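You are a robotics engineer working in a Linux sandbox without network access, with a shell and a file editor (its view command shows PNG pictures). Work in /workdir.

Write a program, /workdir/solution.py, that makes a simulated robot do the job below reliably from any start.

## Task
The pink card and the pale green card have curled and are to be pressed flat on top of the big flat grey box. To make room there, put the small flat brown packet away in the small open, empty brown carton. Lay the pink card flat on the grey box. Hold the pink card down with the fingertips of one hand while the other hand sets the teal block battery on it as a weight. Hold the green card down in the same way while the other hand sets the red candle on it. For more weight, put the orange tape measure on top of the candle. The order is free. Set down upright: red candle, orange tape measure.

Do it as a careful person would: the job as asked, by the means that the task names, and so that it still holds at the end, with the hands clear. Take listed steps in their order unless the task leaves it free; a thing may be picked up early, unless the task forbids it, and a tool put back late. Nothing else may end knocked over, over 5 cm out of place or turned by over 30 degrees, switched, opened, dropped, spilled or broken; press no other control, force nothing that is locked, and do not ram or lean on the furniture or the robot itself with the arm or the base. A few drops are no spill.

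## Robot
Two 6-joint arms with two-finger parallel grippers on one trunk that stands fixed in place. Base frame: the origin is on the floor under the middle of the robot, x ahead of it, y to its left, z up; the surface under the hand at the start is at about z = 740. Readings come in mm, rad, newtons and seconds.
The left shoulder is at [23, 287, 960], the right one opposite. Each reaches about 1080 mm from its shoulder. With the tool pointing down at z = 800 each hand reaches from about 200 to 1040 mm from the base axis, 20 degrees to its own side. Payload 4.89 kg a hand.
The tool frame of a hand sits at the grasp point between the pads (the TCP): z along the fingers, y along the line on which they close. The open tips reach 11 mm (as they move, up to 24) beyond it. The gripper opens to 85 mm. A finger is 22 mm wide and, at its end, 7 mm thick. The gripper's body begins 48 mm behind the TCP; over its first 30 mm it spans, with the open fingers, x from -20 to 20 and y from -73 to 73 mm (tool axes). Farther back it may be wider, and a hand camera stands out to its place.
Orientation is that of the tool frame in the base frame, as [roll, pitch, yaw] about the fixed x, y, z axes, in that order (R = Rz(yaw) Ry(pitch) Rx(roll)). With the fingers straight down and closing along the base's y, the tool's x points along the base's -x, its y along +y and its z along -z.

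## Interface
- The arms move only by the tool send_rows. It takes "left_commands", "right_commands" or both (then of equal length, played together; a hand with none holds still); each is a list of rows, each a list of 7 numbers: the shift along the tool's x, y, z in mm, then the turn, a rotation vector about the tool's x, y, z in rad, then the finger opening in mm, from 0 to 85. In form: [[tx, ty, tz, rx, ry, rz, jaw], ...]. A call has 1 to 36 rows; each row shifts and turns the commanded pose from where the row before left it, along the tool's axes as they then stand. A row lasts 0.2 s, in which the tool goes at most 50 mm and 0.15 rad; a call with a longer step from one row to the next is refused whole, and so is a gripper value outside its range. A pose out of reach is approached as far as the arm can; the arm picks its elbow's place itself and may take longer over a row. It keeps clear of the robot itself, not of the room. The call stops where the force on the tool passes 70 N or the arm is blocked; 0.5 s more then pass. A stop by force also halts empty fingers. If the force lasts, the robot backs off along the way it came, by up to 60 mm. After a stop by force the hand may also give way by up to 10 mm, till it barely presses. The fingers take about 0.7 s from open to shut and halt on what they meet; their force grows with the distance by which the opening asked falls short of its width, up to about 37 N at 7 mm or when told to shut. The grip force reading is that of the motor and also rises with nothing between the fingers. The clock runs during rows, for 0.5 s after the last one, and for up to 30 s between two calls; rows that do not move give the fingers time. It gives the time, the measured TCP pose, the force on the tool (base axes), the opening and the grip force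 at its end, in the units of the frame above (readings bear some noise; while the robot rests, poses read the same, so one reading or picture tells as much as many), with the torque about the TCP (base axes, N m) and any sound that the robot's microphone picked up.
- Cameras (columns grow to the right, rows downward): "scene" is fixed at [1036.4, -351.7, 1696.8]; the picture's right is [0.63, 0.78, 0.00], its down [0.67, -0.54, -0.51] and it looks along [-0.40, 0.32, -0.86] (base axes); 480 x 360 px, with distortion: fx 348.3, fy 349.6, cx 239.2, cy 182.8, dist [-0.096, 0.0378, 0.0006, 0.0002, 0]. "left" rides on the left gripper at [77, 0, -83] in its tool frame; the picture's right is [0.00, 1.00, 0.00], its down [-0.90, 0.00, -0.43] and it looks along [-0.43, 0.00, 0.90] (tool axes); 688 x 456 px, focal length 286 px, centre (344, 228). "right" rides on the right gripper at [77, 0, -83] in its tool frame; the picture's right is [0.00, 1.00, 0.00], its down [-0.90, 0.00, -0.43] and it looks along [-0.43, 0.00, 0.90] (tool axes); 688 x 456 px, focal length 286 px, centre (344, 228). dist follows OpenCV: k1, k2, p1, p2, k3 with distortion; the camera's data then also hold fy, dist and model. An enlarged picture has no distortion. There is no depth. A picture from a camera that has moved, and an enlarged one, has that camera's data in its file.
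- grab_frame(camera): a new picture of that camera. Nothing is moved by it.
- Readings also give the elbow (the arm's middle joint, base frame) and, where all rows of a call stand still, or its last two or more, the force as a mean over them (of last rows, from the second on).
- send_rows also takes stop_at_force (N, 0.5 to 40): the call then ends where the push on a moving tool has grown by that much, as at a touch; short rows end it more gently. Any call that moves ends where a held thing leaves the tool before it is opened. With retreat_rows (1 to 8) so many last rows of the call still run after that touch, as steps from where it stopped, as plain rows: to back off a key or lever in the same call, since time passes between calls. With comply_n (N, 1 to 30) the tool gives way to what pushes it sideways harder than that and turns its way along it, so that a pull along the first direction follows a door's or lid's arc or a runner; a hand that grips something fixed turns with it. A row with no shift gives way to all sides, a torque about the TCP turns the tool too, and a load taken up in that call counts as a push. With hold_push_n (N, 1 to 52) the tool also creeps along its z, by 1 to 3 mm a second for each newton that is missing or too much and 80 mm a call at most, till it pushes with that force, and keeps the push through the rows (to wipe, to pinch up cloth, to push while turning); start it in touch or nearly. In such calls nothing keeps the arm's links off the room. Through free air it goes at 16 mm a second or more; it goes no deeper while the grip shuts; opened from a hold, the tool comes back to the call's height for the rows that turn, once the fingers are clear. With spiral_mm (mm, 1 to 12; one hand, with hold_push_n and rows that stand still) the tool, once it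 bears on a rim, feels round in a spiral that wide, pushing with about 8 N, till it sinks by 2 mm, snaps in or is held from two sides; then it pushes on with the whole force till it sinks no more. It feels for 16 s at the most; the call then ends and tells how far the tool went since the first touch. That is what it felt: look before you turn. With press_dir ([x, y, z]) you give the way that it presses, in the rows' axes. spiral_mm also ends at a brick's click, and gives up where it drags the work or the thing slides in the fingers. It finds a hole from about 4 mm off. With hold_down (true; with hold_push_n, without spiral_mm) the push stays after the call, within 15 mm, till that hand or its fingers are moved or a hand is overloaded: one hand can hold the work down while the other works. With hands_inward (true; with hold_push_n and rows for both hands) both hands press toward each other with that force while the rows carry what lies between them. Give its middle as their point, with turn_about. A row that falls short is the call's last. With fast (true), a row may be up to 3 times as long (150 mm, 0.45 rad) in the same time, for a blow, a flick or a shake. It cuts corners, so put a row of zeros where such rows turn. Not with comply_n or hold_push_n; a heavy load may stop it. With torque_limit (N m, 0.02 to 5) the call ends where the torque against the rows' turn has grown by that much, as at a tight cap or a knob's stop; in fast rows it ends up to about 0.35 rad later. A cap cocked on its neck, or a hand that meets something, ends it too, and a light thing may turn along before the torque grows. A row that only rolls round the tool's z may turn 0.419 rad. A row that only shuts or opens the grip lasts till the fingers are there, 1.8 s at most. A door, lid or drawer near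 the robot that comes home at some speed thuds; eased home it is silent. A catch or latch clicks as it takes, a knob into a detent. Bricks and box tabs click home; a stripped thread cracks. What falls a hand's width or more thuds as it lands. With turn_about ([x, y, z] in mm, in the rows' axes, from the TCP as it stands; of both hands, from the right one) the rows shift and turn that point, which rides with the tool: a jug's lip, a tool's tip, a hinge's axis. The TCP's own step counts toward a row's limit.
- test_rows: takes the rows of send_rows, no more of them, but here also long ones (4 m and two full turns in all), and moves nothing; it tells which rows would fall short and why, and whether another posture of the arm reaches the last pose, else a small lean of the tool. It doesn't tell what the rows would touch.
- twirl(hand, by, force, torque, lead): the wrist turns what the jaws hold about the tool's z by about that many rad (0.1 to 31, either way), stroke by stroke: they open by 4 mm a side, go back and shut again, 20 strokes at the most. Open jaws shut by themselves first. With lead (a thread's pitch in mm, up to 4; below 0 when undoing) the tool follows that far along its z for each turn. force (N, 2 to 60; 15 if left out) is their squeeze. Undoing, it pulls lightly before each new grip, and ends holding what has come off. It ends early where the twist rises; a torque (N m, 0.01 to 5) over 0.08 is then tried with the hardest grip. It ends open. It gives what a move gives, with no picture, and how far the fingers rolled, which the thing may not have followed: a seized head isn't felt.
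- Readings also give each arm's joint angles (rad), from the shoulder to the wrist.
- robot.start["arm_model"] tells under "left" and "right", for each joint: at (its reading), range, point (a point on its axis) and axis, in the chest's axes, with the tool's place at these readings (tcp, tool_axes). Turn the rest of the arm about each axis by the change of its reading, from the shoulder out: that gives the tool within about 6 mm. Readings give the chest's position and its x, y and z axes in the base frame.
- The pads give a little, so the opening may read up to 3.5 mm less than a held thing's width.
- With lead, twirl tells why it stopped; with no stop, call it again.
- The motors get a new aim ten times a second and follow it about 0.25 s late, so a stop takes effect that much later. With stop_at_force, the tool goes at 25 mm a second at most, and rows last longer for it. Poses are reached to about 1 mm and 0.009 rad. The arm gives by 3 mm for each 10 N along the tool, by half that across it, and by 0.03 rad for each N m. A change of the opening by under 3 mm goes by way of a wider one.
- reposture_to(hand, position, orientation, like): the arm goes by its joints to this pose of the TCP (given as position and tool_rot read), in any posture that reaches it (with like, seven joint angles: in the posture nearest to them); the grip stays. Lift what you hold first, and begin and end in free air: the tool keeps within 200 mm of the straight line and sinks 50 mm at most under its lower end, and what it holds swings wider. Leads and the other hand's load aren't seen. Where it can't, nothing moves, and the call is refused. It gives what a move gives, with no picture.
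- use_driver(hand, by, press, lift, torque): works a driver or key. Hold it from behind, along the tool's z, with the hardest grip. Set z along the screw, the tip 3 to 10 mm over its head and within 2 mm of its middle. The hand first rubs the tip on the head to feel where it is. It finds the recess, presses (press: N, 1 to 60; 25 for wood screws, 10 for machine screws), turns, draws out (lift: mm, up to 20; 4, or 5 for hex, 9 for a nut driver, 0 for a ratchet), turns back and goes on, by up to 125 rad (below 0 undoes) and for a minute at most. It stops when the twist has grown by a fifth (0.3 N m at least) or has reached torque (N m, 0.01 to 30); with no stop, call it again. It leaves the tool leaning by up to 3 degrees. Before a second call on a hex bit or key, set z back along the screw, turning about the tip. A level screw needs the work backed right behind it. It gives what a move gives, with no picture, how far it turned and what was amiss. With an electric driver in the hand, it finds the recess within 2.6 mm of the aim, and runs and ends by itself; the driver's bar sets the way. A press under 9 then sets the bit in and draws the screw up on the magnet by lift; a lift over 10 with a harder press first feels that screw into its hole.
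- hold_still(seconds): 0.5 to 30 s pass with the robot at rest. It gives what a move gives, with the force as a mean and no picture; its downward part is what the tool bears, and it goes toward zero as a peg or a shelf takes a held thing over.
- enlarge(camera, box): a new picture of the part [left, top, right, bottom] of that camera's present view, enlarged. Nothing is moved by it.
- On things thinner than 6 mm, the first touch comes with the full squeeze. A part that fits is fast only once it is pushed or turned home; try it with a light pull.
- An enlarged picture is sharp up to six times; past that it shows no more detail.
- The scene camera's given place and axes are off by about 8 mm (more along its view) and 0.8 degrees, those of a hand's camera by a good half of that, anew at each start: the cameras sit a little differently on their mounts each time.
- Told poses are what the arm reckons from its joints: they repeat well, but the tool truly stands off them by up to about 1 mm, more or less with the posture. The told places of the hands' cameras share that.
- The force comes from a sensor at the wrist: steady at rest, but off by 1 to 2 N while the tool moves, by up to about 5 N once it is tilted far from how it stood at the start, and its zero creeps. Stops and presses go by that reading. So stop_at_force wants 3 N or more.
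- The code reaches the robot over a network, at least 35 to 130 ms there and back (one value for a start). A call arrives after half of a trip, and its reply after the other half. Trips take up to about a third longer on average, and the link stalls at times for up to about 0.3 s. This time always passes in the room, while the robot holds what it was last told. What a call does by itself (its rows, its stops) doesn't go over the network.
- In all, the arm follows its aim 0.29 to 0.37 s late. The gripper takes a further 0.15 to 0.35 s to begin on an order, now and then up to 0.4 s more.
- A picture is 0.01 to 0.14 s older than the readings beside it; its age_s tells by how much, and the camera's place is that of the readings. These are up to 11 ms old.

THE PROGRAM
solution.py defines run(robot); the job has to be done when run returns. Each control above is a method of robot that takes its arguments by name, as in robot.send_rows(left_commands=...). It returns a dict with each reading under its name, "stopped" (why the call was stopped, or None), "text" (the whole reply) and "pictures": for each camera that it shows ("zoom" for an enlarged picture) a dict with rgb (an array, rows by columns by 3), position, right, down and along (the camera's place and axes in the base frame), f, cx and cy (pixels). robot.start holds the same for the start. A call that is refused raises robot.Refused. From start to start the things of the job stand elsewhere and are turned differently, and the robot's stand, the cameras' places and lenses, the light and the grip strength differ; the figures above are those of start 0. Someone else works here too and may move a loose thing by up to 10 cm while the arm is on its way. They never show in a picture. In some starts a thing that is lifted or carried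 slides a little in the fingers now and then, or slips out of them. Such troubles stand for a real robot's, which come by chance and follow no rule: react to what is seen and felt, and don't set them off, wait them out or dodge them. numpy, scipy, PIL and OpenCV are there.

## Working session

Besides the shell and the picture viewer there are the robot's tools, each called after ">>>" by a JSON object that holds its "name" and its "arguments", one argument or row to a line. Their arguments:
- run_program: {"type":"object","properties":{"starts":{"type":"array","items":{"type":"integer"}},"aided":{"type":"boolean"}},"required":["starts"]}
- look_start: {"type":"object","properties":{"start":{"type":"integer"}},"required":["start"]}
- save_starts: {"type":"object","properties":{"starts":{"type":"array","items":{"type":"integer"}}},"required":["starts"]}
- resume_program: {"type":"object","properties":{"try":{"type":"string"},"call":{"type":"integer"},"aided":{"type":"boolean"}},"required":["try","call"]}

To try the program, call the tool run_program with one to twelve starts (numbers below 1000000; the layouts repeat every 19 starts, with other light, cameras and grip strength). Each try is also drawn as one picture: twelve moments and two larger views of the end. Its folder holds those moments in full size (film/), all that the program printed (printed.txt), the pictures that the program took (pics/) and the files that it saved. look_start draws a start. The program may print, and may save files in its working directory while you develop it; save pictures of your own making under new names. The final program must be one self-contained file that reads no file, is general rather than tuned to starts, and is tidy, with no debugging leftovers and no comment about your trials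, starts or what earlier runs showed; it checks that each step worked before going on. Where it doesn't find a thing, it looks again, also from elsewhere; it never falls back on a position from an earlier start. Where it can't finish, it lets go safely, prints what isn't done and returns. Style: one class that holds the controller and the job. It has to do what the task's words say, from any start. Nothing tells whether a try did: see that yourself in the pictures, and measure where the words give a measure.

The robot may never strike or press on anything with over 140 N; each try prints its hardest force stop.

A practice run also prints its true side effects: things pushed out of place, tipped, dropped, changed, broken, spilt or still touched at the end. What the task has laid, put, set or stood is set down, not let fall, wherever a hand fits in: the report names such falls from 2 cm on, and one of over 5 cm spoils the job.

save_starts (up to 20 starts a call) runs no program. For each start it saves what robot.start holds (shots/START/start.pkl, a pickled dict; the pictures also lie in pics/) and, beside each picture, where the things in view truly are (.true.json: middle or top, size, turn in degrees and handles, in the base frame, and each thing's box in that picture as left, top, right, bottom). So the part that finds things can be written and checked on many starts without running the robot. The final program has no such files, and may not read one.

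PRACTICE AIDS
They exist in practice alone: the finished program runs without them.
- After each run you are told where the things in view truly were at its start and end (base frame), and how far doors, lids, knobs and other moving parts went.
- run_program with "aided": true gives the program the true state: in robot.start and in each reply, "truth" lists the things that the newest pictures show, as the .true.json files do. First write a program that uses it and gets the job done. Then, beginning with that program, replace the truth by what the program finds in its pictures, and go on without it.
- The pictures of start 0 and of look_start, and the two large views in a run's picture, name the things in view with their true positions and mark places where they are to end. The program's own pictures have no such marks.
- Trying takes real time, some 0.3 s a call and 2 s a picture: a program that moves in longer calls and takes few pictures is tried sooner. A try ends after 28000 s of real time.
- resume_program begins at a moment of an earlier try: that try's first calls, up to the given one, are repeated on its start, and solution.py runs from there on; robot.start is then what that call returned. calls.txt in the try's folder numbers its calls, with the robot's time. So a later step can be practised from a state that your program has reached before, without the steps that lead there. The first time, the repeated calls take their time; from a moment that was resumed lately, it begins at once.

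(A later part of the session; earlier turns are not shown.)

```bash
cd /workdir; ls; ls dev; sed -n 1,520p dev/core.py
```

```text
dev
pics
runs
shots
solution.py
start0
C0.pkl
C1.pkl
C9.pkl
M1.pkl
M11.pkl
M13.pkl
M14.pkl
M16.pkl
M8.pkl
P11.pkl
P13.pkl
P14.pkl
P8.pkl
V11.pkl
V13.pkl
V14.pkl
V8.pkl
a.png
all.sh
b.png
best.py
build.sh
cal.py
col.py
core.py
core_v1.py
e1.py
e2.py
e3.py
ed.py
explore2.py
fake.py
hands0.png
hands1.png
hands2.png
hands3.png
lg.sh
mkraw.py
o1.txt
o2.txt
off.py
probe.py
pv.py
raw_005_start0.pkl
raw_005_start9.pkl
raw_006_start1.pkl
raw_006_start11.pkl
raw_006_start13.pkl
raw_006_start2.pkl
raw_006_start3.pkl
raw_006_start4.pkl
raw_006_start5.pkl
raw_006_start8.pkl
rect.py
scenes0.png
scenes1.png
self.pkl
sheet.py
sol_v0.py
st.py
st1.py
st2.py
st3.py
st4.py
t1.py
t10.py
t2.py
t3.py
t4.py
t5.py
t6.py
t7.py
t8.py
t9.py
tail.py
truth.py
why.py
"""Presses two cards flat on the grey box under weights, after clearing the box.

Lengths are in mm, angles in rad, poses are 4 x 4 matrices in the base frame.
"""
from functools import partial
from itertools import islice, product
from operator import itemgetter

import cv2
import numpy as np
from scipy import ndimage
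from scipy.optimize import least_squares
from scipy.spatial import cKDTree
from scipy.spatial.transform import Rotation

inv, norm, deg = np.linalg.inv, np.linalg.norm, np.radians
COST = itemgetter(0)

# The robot: link lengths, the stand, and the balls (x, y, z, radius) that enclose each link.
SIDE = {"left": 1, "right": -1}
OTHER = {"left": "right", "right": "left"}
SHOULDER = np.array([60.0, 420.0, 960.0])
UPPER_ARM, FOREARM, WRIST_OFFSET, WRIST, HAND = 425.0, 392.0, 134.0, 100.0, 242.0
STAND = [((40, 0, 760), (240, 1100, 76)), ((10, 0, 1300), (50, 50, 1100))]
SHOULDER_BALLS = [(0, 0, -110, 68), (0, 0, -50, 62), (0, 0, 5, 64), (0, -70, 0, 62), (0, -150, 0, 64)]
UPPER_BALLS = [(0, -138, z, 50) for z in range(70, 400, 71)] + [(0, -150, 425, 64), (0, -70, 425, 60)]
FORE_BALLS = ([(0, -7, 0, 60)] + [(0, -7, z, 45) for z in range(56, 350, 56)]
              + [(0, 12, 392, 46), (0, -30, 392, 45), (0, -80, 392, 43)])
WRIST_BALLS = [(-18, 0, 0, 46), (45, 0, 0, 44)]
HAND_BALLS = [(0, 0, -260, 46), (0, 0, -212, 44), (0, 0, -165, 44), (0, 0, -120, 44),
              (0, 18, -76, 24), (0, -18, -76, 24), (52, 0, -108, 14), (82, 0, -94, 23)]
SHOULDER_END, UPPER_END, FORE_END, ARM, FINGERS = np.cumsum(
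    [len(part) for part in (SHOULDER_BALLS, UPPER_BALLS, FORE_BALLS, WRIST_BALLS, HAND_BALLS)])
PADS = 12
TIGHTEST_ELBOW, TIGHTEST_WRIST = 2.77, 2.5
FINGER_HALF_WIDTH = 11.0
CAMERA = np.array([77.0, 0.0, -83.0])
DOWN = np.diag([-1.0, 1.0, -1.0, 1.0])

# The things: size (long, across, high), corner radius, and ranges of hue, saturation and brightness.
TABLE = 740.0
BOX, CARTON, WALL = np.array([300.0, 260.0, 90.0]), np.array([200.0, 110.0, 100.0]), 4.0
BOX_TOP, CARTON_RIM = TABLE + BOX[2], TABLE + CARTON[2]
THINGS = {
    "packet": dict(size=(105, 60, 18), round=0, colour=((20, 40), (0.22, 0.60), (0.55, 9))),
    "pink card": dict(size=(127, 76, 1), round=0, colour=((-65, -12), (0.16, 0.60), (0.60, 9))),
    "green card": dict(size=(127, 76, 1), round=0, colour=((110, 200), (0.06, 0.24), (0.70, 9))),
    "battery": dict(size=(45, 26, 17), round=2, colour=((168, 212), (0.22, 1), (0.25, 9))),
    "candle": dict(size=(60, 60, 70), round=2, colour=((-20, 12), (0.42, 1), (0.15, 9))),
    "tape measure": dict(size=(60, 36, 68), round=11, colour=((18, 42), (0.60, 1), (0.38, 9))),
}
CARTON_INSIDE = ((12, 44), (0.50, 1), (0.06, 0.55))
BASES = {"battery": "pink card", "candle": "green card", "tape measure": "candle"}
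TRIES = 5
DARING = (1.0, 1.3, 1.7, 2.2)

# Where a hand looks from to map the table: x, y to its own side, z, forward tilt and turn in degrees.
SURVEY = [(450, 220, 1290, -15, 0), (360, 290, 1320, -10, -20), (460, 370, 1290, -15, 15),
          (380, 460, 1320, -5, -10), (480, 550, 1300, -5, 10), (590, 540, 1320, 15, 0),
          (710, 470, 1300, 25, -20), (620, 380, 1320, 20, 10), (740, 290, 1300, 25, -10),
          (620, 210, 1300, 10, -25)]
MAP_ORIGIN, MAP_SHAPE, MAP_CELL = np.array([200.0, -1200.0, 740.0]), (144, 300, 70), 8.0


def shift(x=0.0, y=0.0, z=0.0):
    """Pure shifts; the arguments may be arrays."""
    offset = np.stack(np.broadcast_arrays(x, y, z), -1)
    pose = np.zeros(offset.shape[:-1] + (4, 4)) + np.eye(4)
    pose[..., :3, 3] = offset
    return pose


def turn(axis, angle):
    """Pure turns about axis 0, 1 or 2; the angle may be an array."""
    pose = np.zeros(np.shape(angle) + (4, 4)) + np.eye(4)
    i, j = (axis + 1) % 3, (axis + 2) % 3
    pose[..., i, i] = pose[..., j, j] = np.cos(angle)
    pose[..., j, i], pose[..., i, j] = np.sin(angle), -np.sin(angle)
    return pose


def screw(six):
    """The pose given by a shift and a rotation vector."""
    pose = shift(*six[:3])
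    pose[:3, :3] = Rotation.from_rotvec(six[3:]).as_matrix()
    return pose


def pointing(yaw, tilt):
    """Tool axes with a level closing line and the fingers tilted from straight down toward yaw."""
    return turn(2, yaw) @ turn(1, -np.asarray(tilt)) @ DOWN


def place(pose, points):
    """Points given in the frame of a pose (or of many poses), in the base frame."""
    return np.asarray(points) @ np.swapaxes(pose[..., :3, :3], -1, -2) + pose[..., None, :3, 3]


def combinations(*values):
    """Every combination of the values, as one flat array for each argument."""
    return [a.ravel() for a in np.meshgrid(*values, indexing="ij")]


def box_distance(points, pose, size):
    """Signed distance from points to a box."""
    beyond = np.abs((points - pose[:3, 3]) @ pose[:3, :3]) - np.asarray(size) / 2
    return norm(np.maximum(beyond, 0), axis=-1) + np.minimum(beyond.max(-1), 0)


def ball_distance(balls, others):
    """For each ball, the gap to the nearest of the others."""
    a, b = balls[..., :3], np.swapaxes(others, -1, -2)
    squared = (a * a).sum(-1, keepdims=True) - 2 * a @ b[..., :3, :] + (b[..., :3, :] ** 2).sum(-2, keepdims=True)
    return (np.sqrt(np.maximum(squared, 0)) - b[..., 3:, :]).min(-1) - balls[..., 3]


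def bulky(balls):
    """An arm's balls with the wide berth that the robot gives its elbow."""
    balls = balls.copy()
    balls[..., UPPER_END - 2:UPPER_END + 1, 3] += 25
    return balls


def fingertip(gap):
    """How far the fingertips reach beyond the TCP at an opening."""
    return np.sqrt(57.15 ** 2 - (gap / 2 - 4.9) ** 2) - 32.6


def way_in(name):
    """How far the tool goes along the fingers as it comes to a thing or leaves it."""
    return 39 + 0.55 * THINGS[name]["size"][2]


def corners(name):
    """Points whose convex hull is the thing, in its own frame."""
    half, radius = np.array(THINGS[name]["size"]) / 2, THINGS[name]["round"]
    if name == "candle":
        angle, z = combinations(np.arange(24) * np.pi / 12, [1 - half[2], half[2] - 1])
        return np.stack([half[0] * np.cos(angle), half[0] * np.sin(angle), z], -1)
    signs = np.array(list(product((-1, 1), repeat=3)))
    if not radius:
        return signs * half
    outward = np.array(list(product((0, 1), repeat=3))[1:])
    return (signs[:, None] * (half - radius + radius * outward / norm(outward, axis=1)[:, None])).reshape(-1, 3)


class CardPresser:
    """Controls both arms and does the job. A step that goes wrong raises RuntimeError."""

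    def __init__(self, robot):
        self.robot = robot
        self.reading = dict(robot.start)
        self.limits = {hand: np.delete(robot.start["arm_model"][hand]["range"], 2, axis=0) for hand in SIDE}
        for limits in self.limits.values():
            limits[2, 1], limits[4] = TIGHTEST_ELBOW, (-TIGHTEST_WRIST, TIGHTEST_WRIST)
        self.snags = {hand: [] for hand in SIDE}
        self.jaw = {hand: 85.0 for hand in SIDE}
        self.held = {hand: None for hand in SIDE}
        self.mount = {hand: np.eye(4) for hand in SIDE}
        self.white = {}
        self.at = {}
        self.origin = {}
        self.box = self.carton = self.clutter = None
        self.walls = []
        self.centre = np.array([450.0, 0.0])
        self.front = 300.0
        self.rounds = 0
        self.daring = 1.0
        self.done = {"green card"}

    # ---------------------------------------------------------------- the arms' geometry

    def tool(self, hand):
        pose = shift(*self.reading[hand + "_position"])
        pose[:3, :3] = Rotation.from_euler("xyz", self.reading[hand + "_tool_rot"]).as_matrix()
        return pose

    def joints(self, hand):
        return np.delete(self.reading[hand + "_joint angles"], 2)

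    def gap(self, hand):
        return float(np.clip(self.reading[hand + "_finger_gap"], 0, 85))

    @staticmethod
    def links(hand, q):
        """Poses of the shoulder, upper arm, forearm, wrist and tool."""
        side, q = SIDE[hand], np.moveaxis(q, -1, 0)
        shoulder = shift(*SHOULDER * (1, side, 1)) @ turn(2, -side * q[0])
        upper = shoulder @ turn(1, q[1])
        fore = upper @ shift(z=UPPER_ARM) @ turn(1, q[2])
        wrist = fore @ shift(0, -side * WRIST_OFFSET, FOREARM) @ turn(1, -q[3])
        flange = wrist @ shift(WRIST) @ turn(0, side * (q[4] - np.pi / 2)) @ turn(2, side * q[5])
        return shoulder, upper, fore, wrist, flange @ DOWN @ shift(z=HAND)

    @staticmethod
    def solve(hand, pose, flip=1):
        """Joint angles for tool poses, with the wrist bent one way (flip 1) or the other (-1); NaN out of reach."""
        side = SIDE[hand]
        x, y, z = np.moveaxis(pose[..., :3, 3] - HAND * pose[..., :3, 2] - SHOULDER * (1, side, 1), -1, 0)
        with np.errstate(invalid="ignore"):
            heading = np.arctan2(y, x) + side * np.arcsin(WRIST_OFFSET / np.hypot(x, y))
            m = turn(2, -heading) @ pose @ DOWN
            pitch = np.arctan2(flip * m[..., 0, 2], flip * m[..., 2, 2])
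            out = np.sqrt(x * x + y * y - WRIST_OFFSET ** 2) - WRIST * np.cos(pitch)
            up = z + WRIST * np.sin(pitch)
            elbow = np.arccos((out ** 2 + up ** 2 - UPPER_ARM ** 2 - FOREARM ** 2) / (2 * UPPER_ARM * FOREARM))
            lift = np.arctan2(out, up) - np.arctan2(FOREARM * np.sin(elbow), UPPER_ARM + FOREARM * np.cos(elbow))
            return np.stack([-side * heading, lift, elbow, (lift + elbow - pitch + 1.3) % (2 * np.pi) - 1.3,
                             flip * np.arccos(side * m[..., 1, 2]),
                             side * np.arctan2(flip * m[..., 1, 0], flip * m[..., 1, 1])], -1)

    @staticmethod
    def finger_balls(gap):
        """Balls round the finger linkages and, last, the pads, in the tool frame."""
        half, tip = gap / 2, fingertip(gap)
        swing = 0.718 - np.arcsin((half - 4.9) / 57.15)
        knuckle = np.array([0, 30.6 + 31.7 * np.cos(swing - 0.12), -84 + 31.7 * np.sin(swing - 0.12), 10])
        joint = np.array([0, half + 26, tip - 50, 11])
        links = [knuckle, (2 * knuckle + joint) / 3, (knuckle + 2 * joint) / 3, joint]
        links += [(x, half + 8, tip - 46, 10) for x in (-10, 10)]
        links += [(x, half / 2 + 10, tip / 2 - 62, 10) for x in (-10, 10)]
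        pads = [(x * (11 - r), half + r, tip - back, r) for x in (-1, 1) for back, r in ((4, 4), (16, 7), (30, 7))]
        return np.vstack([np.array(part) * (1, side, 1, 1) for part in (links, pads) for side in (-1, 1)])

    def balls(self, hand, q=None, gap=None):
        """Balls that enclose an arm, for one posture or many; by default as it stands."""
        frames = self.links(hand, self.joints(hand) if q is None else q)
        gripper = np.vstack([HAND_BALLS, self.finger_balls(self.gap(hand) if gap is None else gap)])
        parts = [np.array(part) * (1, SIDE[hand], 1, 1)
                 for part in (SHOULDER_BALLS, UPPER_BALLS, FORE_BALLS, WRIST_BALLS, gripper)]
        centres = np.concatenate([place(frame, part[:, :3]) for frame, part in zip(frames, parts)], -2)
        radii = np.broadcast_to(np.vstack(parts)[:, 3:], centres.shape[:-1] + (1,))
        return np.concatenate([centres, radii], -1)

    def load_balls(self, hand, q=None):
        """Balls on the outline of what the hand holds."""
        name, grasp = self.held[hand]
        points = np.array(list(product((-0.47, 0, 0.47), repeat=3))) * THINGS[name]["size"]
        centres = place(self.links(hand, self.joints(hand) if q is None else q)[-1] @ inv(grasp), points)
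        return np.concatenate([centres, np.full(centres.shape[:-1] + (1,), 4.0)], -1)

    def body(self, hand):
        """Balls round an arm as it stands, with its load."""
        return np.vstack([bulky(self.balls(hand))] + ([self.load_balls(hand)] if self.held[hand] else []))

    # ---------------------------------------------------------------- clearance

    def solids(self, things):
        """Poses and sizes of all that has a known shape."""
        return ([(shift(*middle), size) for middle, size in STAND] + [(self.box @ shift(z=-BOX[2] / 2), BOX)]
                + [(self.carton @ pose, size) for pose, size in self.walls]
                + [(pose, THINGS[name]["size"]) for name, pose in things.items()])

    def without(self, name):
        return {other: pose for other, pose in self.at.items() if other != name}

    def room(self, balls, things=None):
        """Gaps from balls to the mapped clutter, and to the surfaces whose shape is known.

        Tall clutter counts as taller still, since thin parts on its top escape the map.
        """
        points, radii = balls[..., :3], balls[..., 3]
        cells = np.moveaxis((points - MAP_ORIGIN) / MAP_CELL, -1, 0)
        cells[2] -= np.interp(points[..., 2] - TABLE, (220, 300), (0, 40 / self.daring ** 2)) / MAP_CELL
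        clutter = ndimage.map_coordinates(self.clutter, cells, order=1, mode="nearest")
        known = points[..., 2] - TABLE
        for pose, size in self.solids(self.at if things is None else things):
            near = (np.abs(points - pose[:3, 3]) < np.abs(pose[:3, :3]) @ size / 2 + 110).all(-1)
            known[near] = np.minimum(known[near], box_distance(points[near], pose, size))
        return clutter - radii, known - radii

    def self_room(self, hand, q):
        """How much farther than the robot demands the wrist and the open hand stay from their own arm."""
        balls = self.balls(hand, q, 85.0)
        outer = balls[:, FORE_END - 3:]
        return np.min([ball_distance(outer, balls[:, :SHOULDER_END]).min(1) - 38,
                       ball_distance(outer, balls[:, SHOULDER_END:UPPER_END]).min(1) - 30,
                       ball_distance(balls[:, ARM + 2:FINGERS], balls[:, UPPER_END:FORE_END - 3]).min(1) - 24], 0)

    def risk(self, hand, q, gap, things=None, others=None, touch=False, spare=0.0, loaded=False):
        """How near each posture comes to anything: near 0 is roomy, 1 is tight.

        With touch the pads are meant to meet something; spare widens the margins.
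        """
        balls, terms = self.balls(hand, q, gap)[:, :-PADS if touch else None], [-self.self_room(hand, q)[:, None] / 3]
        if loaded:
            load = self.load_balls(hand, q)
            terms.append((20 - ball_distance(load, balls[:, :FORE_END]).min(1, keepdims=True)) / 8)
            balls = np.hstack([balls, load])
        if others is not None:
            terms.append((18 + spare / 2 - ball_distance(bulky(balls), others).min(1, keepdims=True)) / 10)
        moving = balls[:, SHOULDER_END + 2:]
        size = np.clip(moving[0, :, 3], 4, 45)
        clutter, known = self.room(moving, things)
        terms += [(size / 8 + spare - clutter) / (6 + size / 3) + np.maximum(-3 - clutter, 0) / 5,
                  (np.minimum(0.75 * size - 4.5, 10) + spare - known) / (0.6 + size / 4)]
        return np.exp(np.minimum(3 * np.hstack(terms), 60)).sum(1) ** (1 / 3)

    def wariness(self, hand, q):
        """A cost for postures like those in which the arm has been stopped."""
        return sum((8 * np.exp(-np.abs(q - snag).sum(-1) / 0.5) for snag in self.snags[hand]), np.zeros(q.shape[:-1]))

    def rate(self, hand, poses, gap, penalty=0.0, after=None, **how):
        """Rates runs of tool poses (step, option) that follow on a posture, each with the wrist bent both ways.

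        Returns the usable ones, best first, as (cost, option, joint angles of each step).
        """
        penalty = np.broadcast_to(penalty, poses.shape[1])
        options = np.flatnonzero(penalty < np.inf)
        q = np.concatenate([self.solve(hand, poses[:, options], flip) for flip in (1, -1)], 1)
        options = np.tile(options, 2)
        low, high = self.limits[hand].T
        slack = np.minimum(q - low, high - q)
        slack[..., 2] = np.minimum(slack[..., 2], q[..., 2] - 0.2)
        slack[..., 4] = np.minimum(slack[..., 4], np.abs(q[..., 4]) - 0.25)
        slack = slack.min((0, 2))
        usable = np.flatnonzero((slack > 0.05) & (np.ptp(q, axis=0).max(-1) < 1.2))
        after = self.joints(hand) if after is None else after
        cost = (penalty[options] + 0.6 * np.exp(-slack / 0.15) + 0.04 * np.abs(q[0] - after).sum(-1)
                + 0.3 * (q[0, :, 4] < 0) + 0.4 * (q[0, :, 4] * after[4] < 0) + np.maximum(q[0, :, 0] - 0.5, 0))
        worst = np.zeros(len(cost))
        for step in q[::-1]:
            if len(usable):
                worst[usable] = np.maximum(worst[usable], self.risk(hand, step[usable], gap, **how))
                usable = usable[worst[usable] < 1.5 * self.daring]
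        cost += 2 * worst * (1 + worst) + self.wariness(hand, q).max(0)
        return [(cost[i], options[i], q[:, i]) for i in usable[np.argsort(cost[usable])]]

    # ---------------------------------------------------------------- moving

    def rows(self, hand, poses):
        steps = inv(np.concatenate([self.tool(hand)[None], poses[:-1]])) @ poses
        return np.c_[steps[:, :3, 3], Rotation.from_matrix(steps[:, :3, :3]).as_rotvec(),
                     np.full(len(steps), self.jaw[hand])]

    def send(self, paths, **options):
        """Moves the hands through the poses given for each; returns why it was stopped, or None."""
        for first in range(0, len(next(iter(paths.values()))), 35):
            part = {hand: poses[max(first - 1, 0):first + 35] for hand, poses in paths.items()}
            lengths = {hand: norm(poses[-1, :3, 3] - self.tool(hand)[:3, 3]) for hand, poses in part.items()}
            reply = self.robot.send_rows(**{hand + "_commands": self.rows(hand, poses).tolist()
                                            for hand, poses in part.items()}, **options)
            self.reading.update(reply)
            self.check_loads()
            if reply["stopped"]:
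                return reply["stopped"]
            for hand, poses in part.items():
                if norm(poses[-1, :3, 3] - self.tool(hand)[:3, 3]) > 6 + 0.02 * lengths[hand]:
                    self.snag(hand, "it fell short")
        return None

    def snag(self, hand, reason):
        """Notes the posture in which an arm did not get on, and gives the step up."""
        self.snags[hand].append(self.joints(hand))
        raise RuntimeError(f"the {hand} arm did not arrive: {reason}")

    def gripping(self, hand):
        return self.gap(hand) > self.jaw[hand] + 1.2

    def check_loads(self):
        """Notices a thing that has left the fingers, and takes it to lie about under them."""
        for hand, load in self.held.items():
            if load and not self.gripping(hand):
                name, spot = load[0], (self.tool(hand) @ inv(load[1]))[:3, 3]
                level = BOX_TOP if self.on_box(spot) else TABLE
                self.at[name], self.held[hand] = shift(*spot[:2], level + THINGS[name]["size"][2] / 2), None
                raise RuntimeError(f"the {name} slipped out of the fingers")

    def line(self, hand, goal, step=25.0, **options):
        """Moves the tool straight to a pose; returns why it was stopped, or None."""
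        start = self.tool(hand)
        way = goal[:3, 3] - start[:3, 3]
        spin = Rotation.from_matrix(start[:3, :3].T @ goal[:3, :3]).as_rotvec()
        count = int(max(norm(way) / step, norm(spin) / 0.08)) + 1
        poses = [shift(*way * k) @ start @ screw(np.r_[0, 0, 0, spin * k]) for k in np.arange(1, count + 1) / count]
        return self.send({hand: np.array(poses)}, **options)

    def reach(self, hand, goal, step=25.0):
        """A straight move that has to arrive."""
        stopped = self.line(hand, goal, step)
        if stopped:
            self.snag(hand, stopped)

    def set_jaw(self, hand, opening):
        self.jaw[hand] = float(np.clip(opening, 0, 85))
        return self.send({hand: self.tool(hand)[None]})

    def sample(self, hand, route, step):
        """Postures along straight stretches in joint space, no more than a row apart."""
        dense = np.vstack([np.linspace(a, b, 80) for a, b in zip(route, route[1:])])
        poses = self.links(hand, dense)[-1]
        moves = inv(poses[:-1]) @ poses[1:]
        effort = np.max([norm(moves[:, :3, 3], axis=1) / step,
                         Rotation.from_matrix(moves[:, :3, :3]).magnitude() / (0.003 * step),
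                         np.abs(np.diff(dense, axis=0)).max(1) / (0.004 * step)], 0)
        along = np.r_[0, np.cumsum(effort + 1e-9)]
        marks = np.linspace(0, along[-1], int(along[-1]) + 2)
        return np.stack([np.interp(marks, along, column) for column in dense.T], -1)

    def price(self, hand, start, end, joining=True):
        """The cost of a straight stretch in joint space.

        It may be tight only while it leads out of a tight start or, when joining, into a tight end.
        A wrist that passes straight gets more room, and a load is kept low and over the table.
        """
        q, loaded = self.sample(hand, [start, end], 20.0), bool(self.held[hand])
        gap = max(self.gap(hand), 0 if loaded else self.jaw[hand])
        spare = 7 + 35 * np.exp(-(q[:, 4:5] / 0.25) ** 2)
        risks = self.risk(hand, q, gap, others=self.body(OTHER[hand]), spare=spare, loaded=loaded)
        allowed = np.maximum(np.minimum.accumulate(risks), joining * np.minimum.accumulate(risks[::-1])[::-1])
        if (risks > np.maximum(1.15 * allowed, 1)).any():
            return np.inf
        x, _, z = (self.load_balls(hand, q)[..., :3].mean(1) if loaded else self.links(hand, q)[-1][:, :3, 3]).T
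        exposure = loaded * (np.maximum(z - BOX_TOP, 0) / 20 + np.maximum(self.front - x, 0) / 4) + np.maximum(z - 1350, 0) / 30
        return (1 + 10 * np.minimum(risks, 2) ** 2 + 10 * self.wariness(hand, q) + exposure).sum()

    def detours(self, hand, q):
        """Postures with the tool drawn back, lifted, drawn in or swung up from this one."""
        pose, (low, high) = self.links(hand, q)[-1], self.limits[hand].T
        inward = SHOULDER[:2] * (1, SIDE[hand]) - pose[:2, 3]
        back, up = combinations([0, 0.25], [35, 70, 105, 160, 240, 340])
        poses = np.vstack([shift(*np.outer(inward, back), up) @ pose, pose @ shift(z=[-60])])
        postures = [*self.solve(hand, poses, np.sign(q[4])), *(q - (0, k, 0, k, 0, 0) for k in (0.3, 0.7))]
        return [p for p in postures if np.all((low < p) & (p < high)) and np.abs(p - q).max() < 1.5]

    def shorten(self, hand, way):
        """The cheapest way through some of the corners and midpoints of a way, with its cost."""
        stops = way[:1] + [q for a, b in zip(way, way[1:]) for q in ((a + b) / 2, b)]
        best = [(0.0, stops[:1])]
        for q in stops[1:]:
            best.append(min([(cost + self.price(hand, part[-1], q), part + [q]) for cost, part in best], key=COST))
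        return best[-1] if best[-1][0] < np.inf else (np.inf, way)

    def route(self, hand, goal, search=True):
        """Corner postures of a clear way to a goal posture, or None.

        Ways grow from both ends by plain detours and, if none of them join and a search is wanted, at random.
        """
        def grow(tree, cost, way, q):
            cost += self.price(hand, way[-1], q, joining=False)
            if cost < np.inf:
                tree.append((cost, way + [q]))
            return cost < np.inf

        def join(outs, backs, tries):
            pairs = [(first + last + 25 * np.abs(out[-1] - back[-1])[:3].sum(), first + last, out, back)
                     for (first, out), (last, back) in product(outs, backs)]
            for _, cost, out, back in sorted(pairs, key=COST)[:tries]:
                cost += self.price(hand, out[-1], back[-1])
                if cost < np.inf:
                    yield cost, out + back[::-1]

        trees = [(0.0, [self.joints(hand)])], [(0.0, [goal])]
        for tree in trees:
            for q in self.detours(hand, tree[0][1][0]):
                grow(tree, *tree[0], q)
        found, chance = list(islice(join(*trees, 200), 12)), np.random.default_rng(0)
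        low, high = self.limits[hand].T
        for k in range(600 if search and not found else 0):
            tree, other = trees[k % 2], trees[1 - k % 2]
            cost, way = min([tree[i] for i in chance.integers(len(tree), size=2)], key=COST)
            offset = chance.normal((0, -0.1, 0, 0, 0, 0), (0.4, 0.3, 0.4, 0.6, 0.5, 0.8)) + (other[0][1][0] - way[-1]) / 3
            if grow(tree, cost, way, np.clip(way[-1] + chance.uniform(0.1, 1) * offset, low + 0.05, high - 0.05)):
                ends = (other, tree[-1:]) if k % 2 else (tree[-1:], other)
                found += [self.shorten(hand, way) for _, way in islice(join(*ends, 3), 1)]
            if len(found) == 4:
                break
        return min(found, key=COST)[1] if found else None

    def travel(self, hand, goal, then=(), alone=False):
        """Takes an arm to a posture by a clear way.

        Unless it is to go alone, the other arm first makes room for it and for the postures in then.
        """
        other, needed, way = OTHER[hand], np.vstack([goal, *then]), None
        direct = self.sample(hand, [self.joints(hand), goal], 60.0) if self.held[hand] else needed
        if alone or self.apart(hand, np.vstack([direct, needed])) > 35:
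            way = self.route(hand, goal, search=alone)
        for mover in () if alone else (other, hand, other):
            if way is None:
                self.make_way(mover, needed if mover == other else None)
                way = self.route(hand, goal) if self.apart(hand, needed) > 20 else None
        if way is None:
            self.snags[hand].append(goal)
            raise RuntimeError(f"there is no clear way for the {hand} arm")
        self.follow(hand, way)

    def apart(self, hand, postures):
        """The least gap between an arm in these postures and the other as it stands."""
        return ball_distance(bulky(self.balls(hand, postures, 85.0)), self.body(OTHER[hand])).min()

    def make_way(self, hand, needed=None):
        """Draws an arm back to its own side, well clear of the postures that the other needs.

        A load goes no farther than it has to.
        """
        other, loaded = OTHER[hand], bool(self.held[hand])
        if loaded:
            x, y, z, yaw = combinations([-90, 0, 90], [0, 80, 160, 260], [0, 70, 140, 240], [-0.8, 0, 0.8])
            poses = turn(2, yaw) @ self.tool(hand)
            poses[:, :3, 3] = self.tool(hand)[:3, 3] + np.c_[x, SIDE[hand] * y, z]
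            penalty = norm([x, y, 1.5 * z], axis=0) / 250 + np.maximum(self.front - poses[:, 0, 3], 0) / 20
        else:
            x, y, z, yaw = combinations([280, 380, 480], np.arange(250, 800, 110), [1020, 1140, 1260], np.arange(-2, 3) * 0.8)
            poses, penalty = shift(x, SIDE[hand] * y, z) @ pointing(yaw, 0), np.abs(y - 450) / 1000
        postures = [self.joints(other)] if needed is None else self.sample(other, [self.joints(other), *needed], 120.0)
        swept = bulky(self.balls(other, np.array(postures)))[:, SHOULDER_END:FINGERS + 4].reshape(-1, 4)
        options = self.rate(hand, poses[None], self.gap(hand), penalty, spare=8.0 if loaded else 25.0, loaded=loaded)
        spots = [(cost + np.exp((60 - ball_distance(bulky(self.balls(hand, q[0]))[SHOULDER_END:], swept).min()) / 25), q[0])
                 for cost, _, q in options[:150]]
        spots = [q for _, q in sorted(spots, key=COST)]
        for q, search in [(q, False) for q in spots[:5]] + [(q, True) for q in spots[:2]]:
            way = self.route(hand, q, search)
            if way is not None:
                self.follow(hand, way)
                return

    def follow(self, hand, way):
        """Runs a way in rows, slowly with a load."""
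        q = self.sample(hand, way, 20.0 if self.held[hand] else 40.0)[1:]
```

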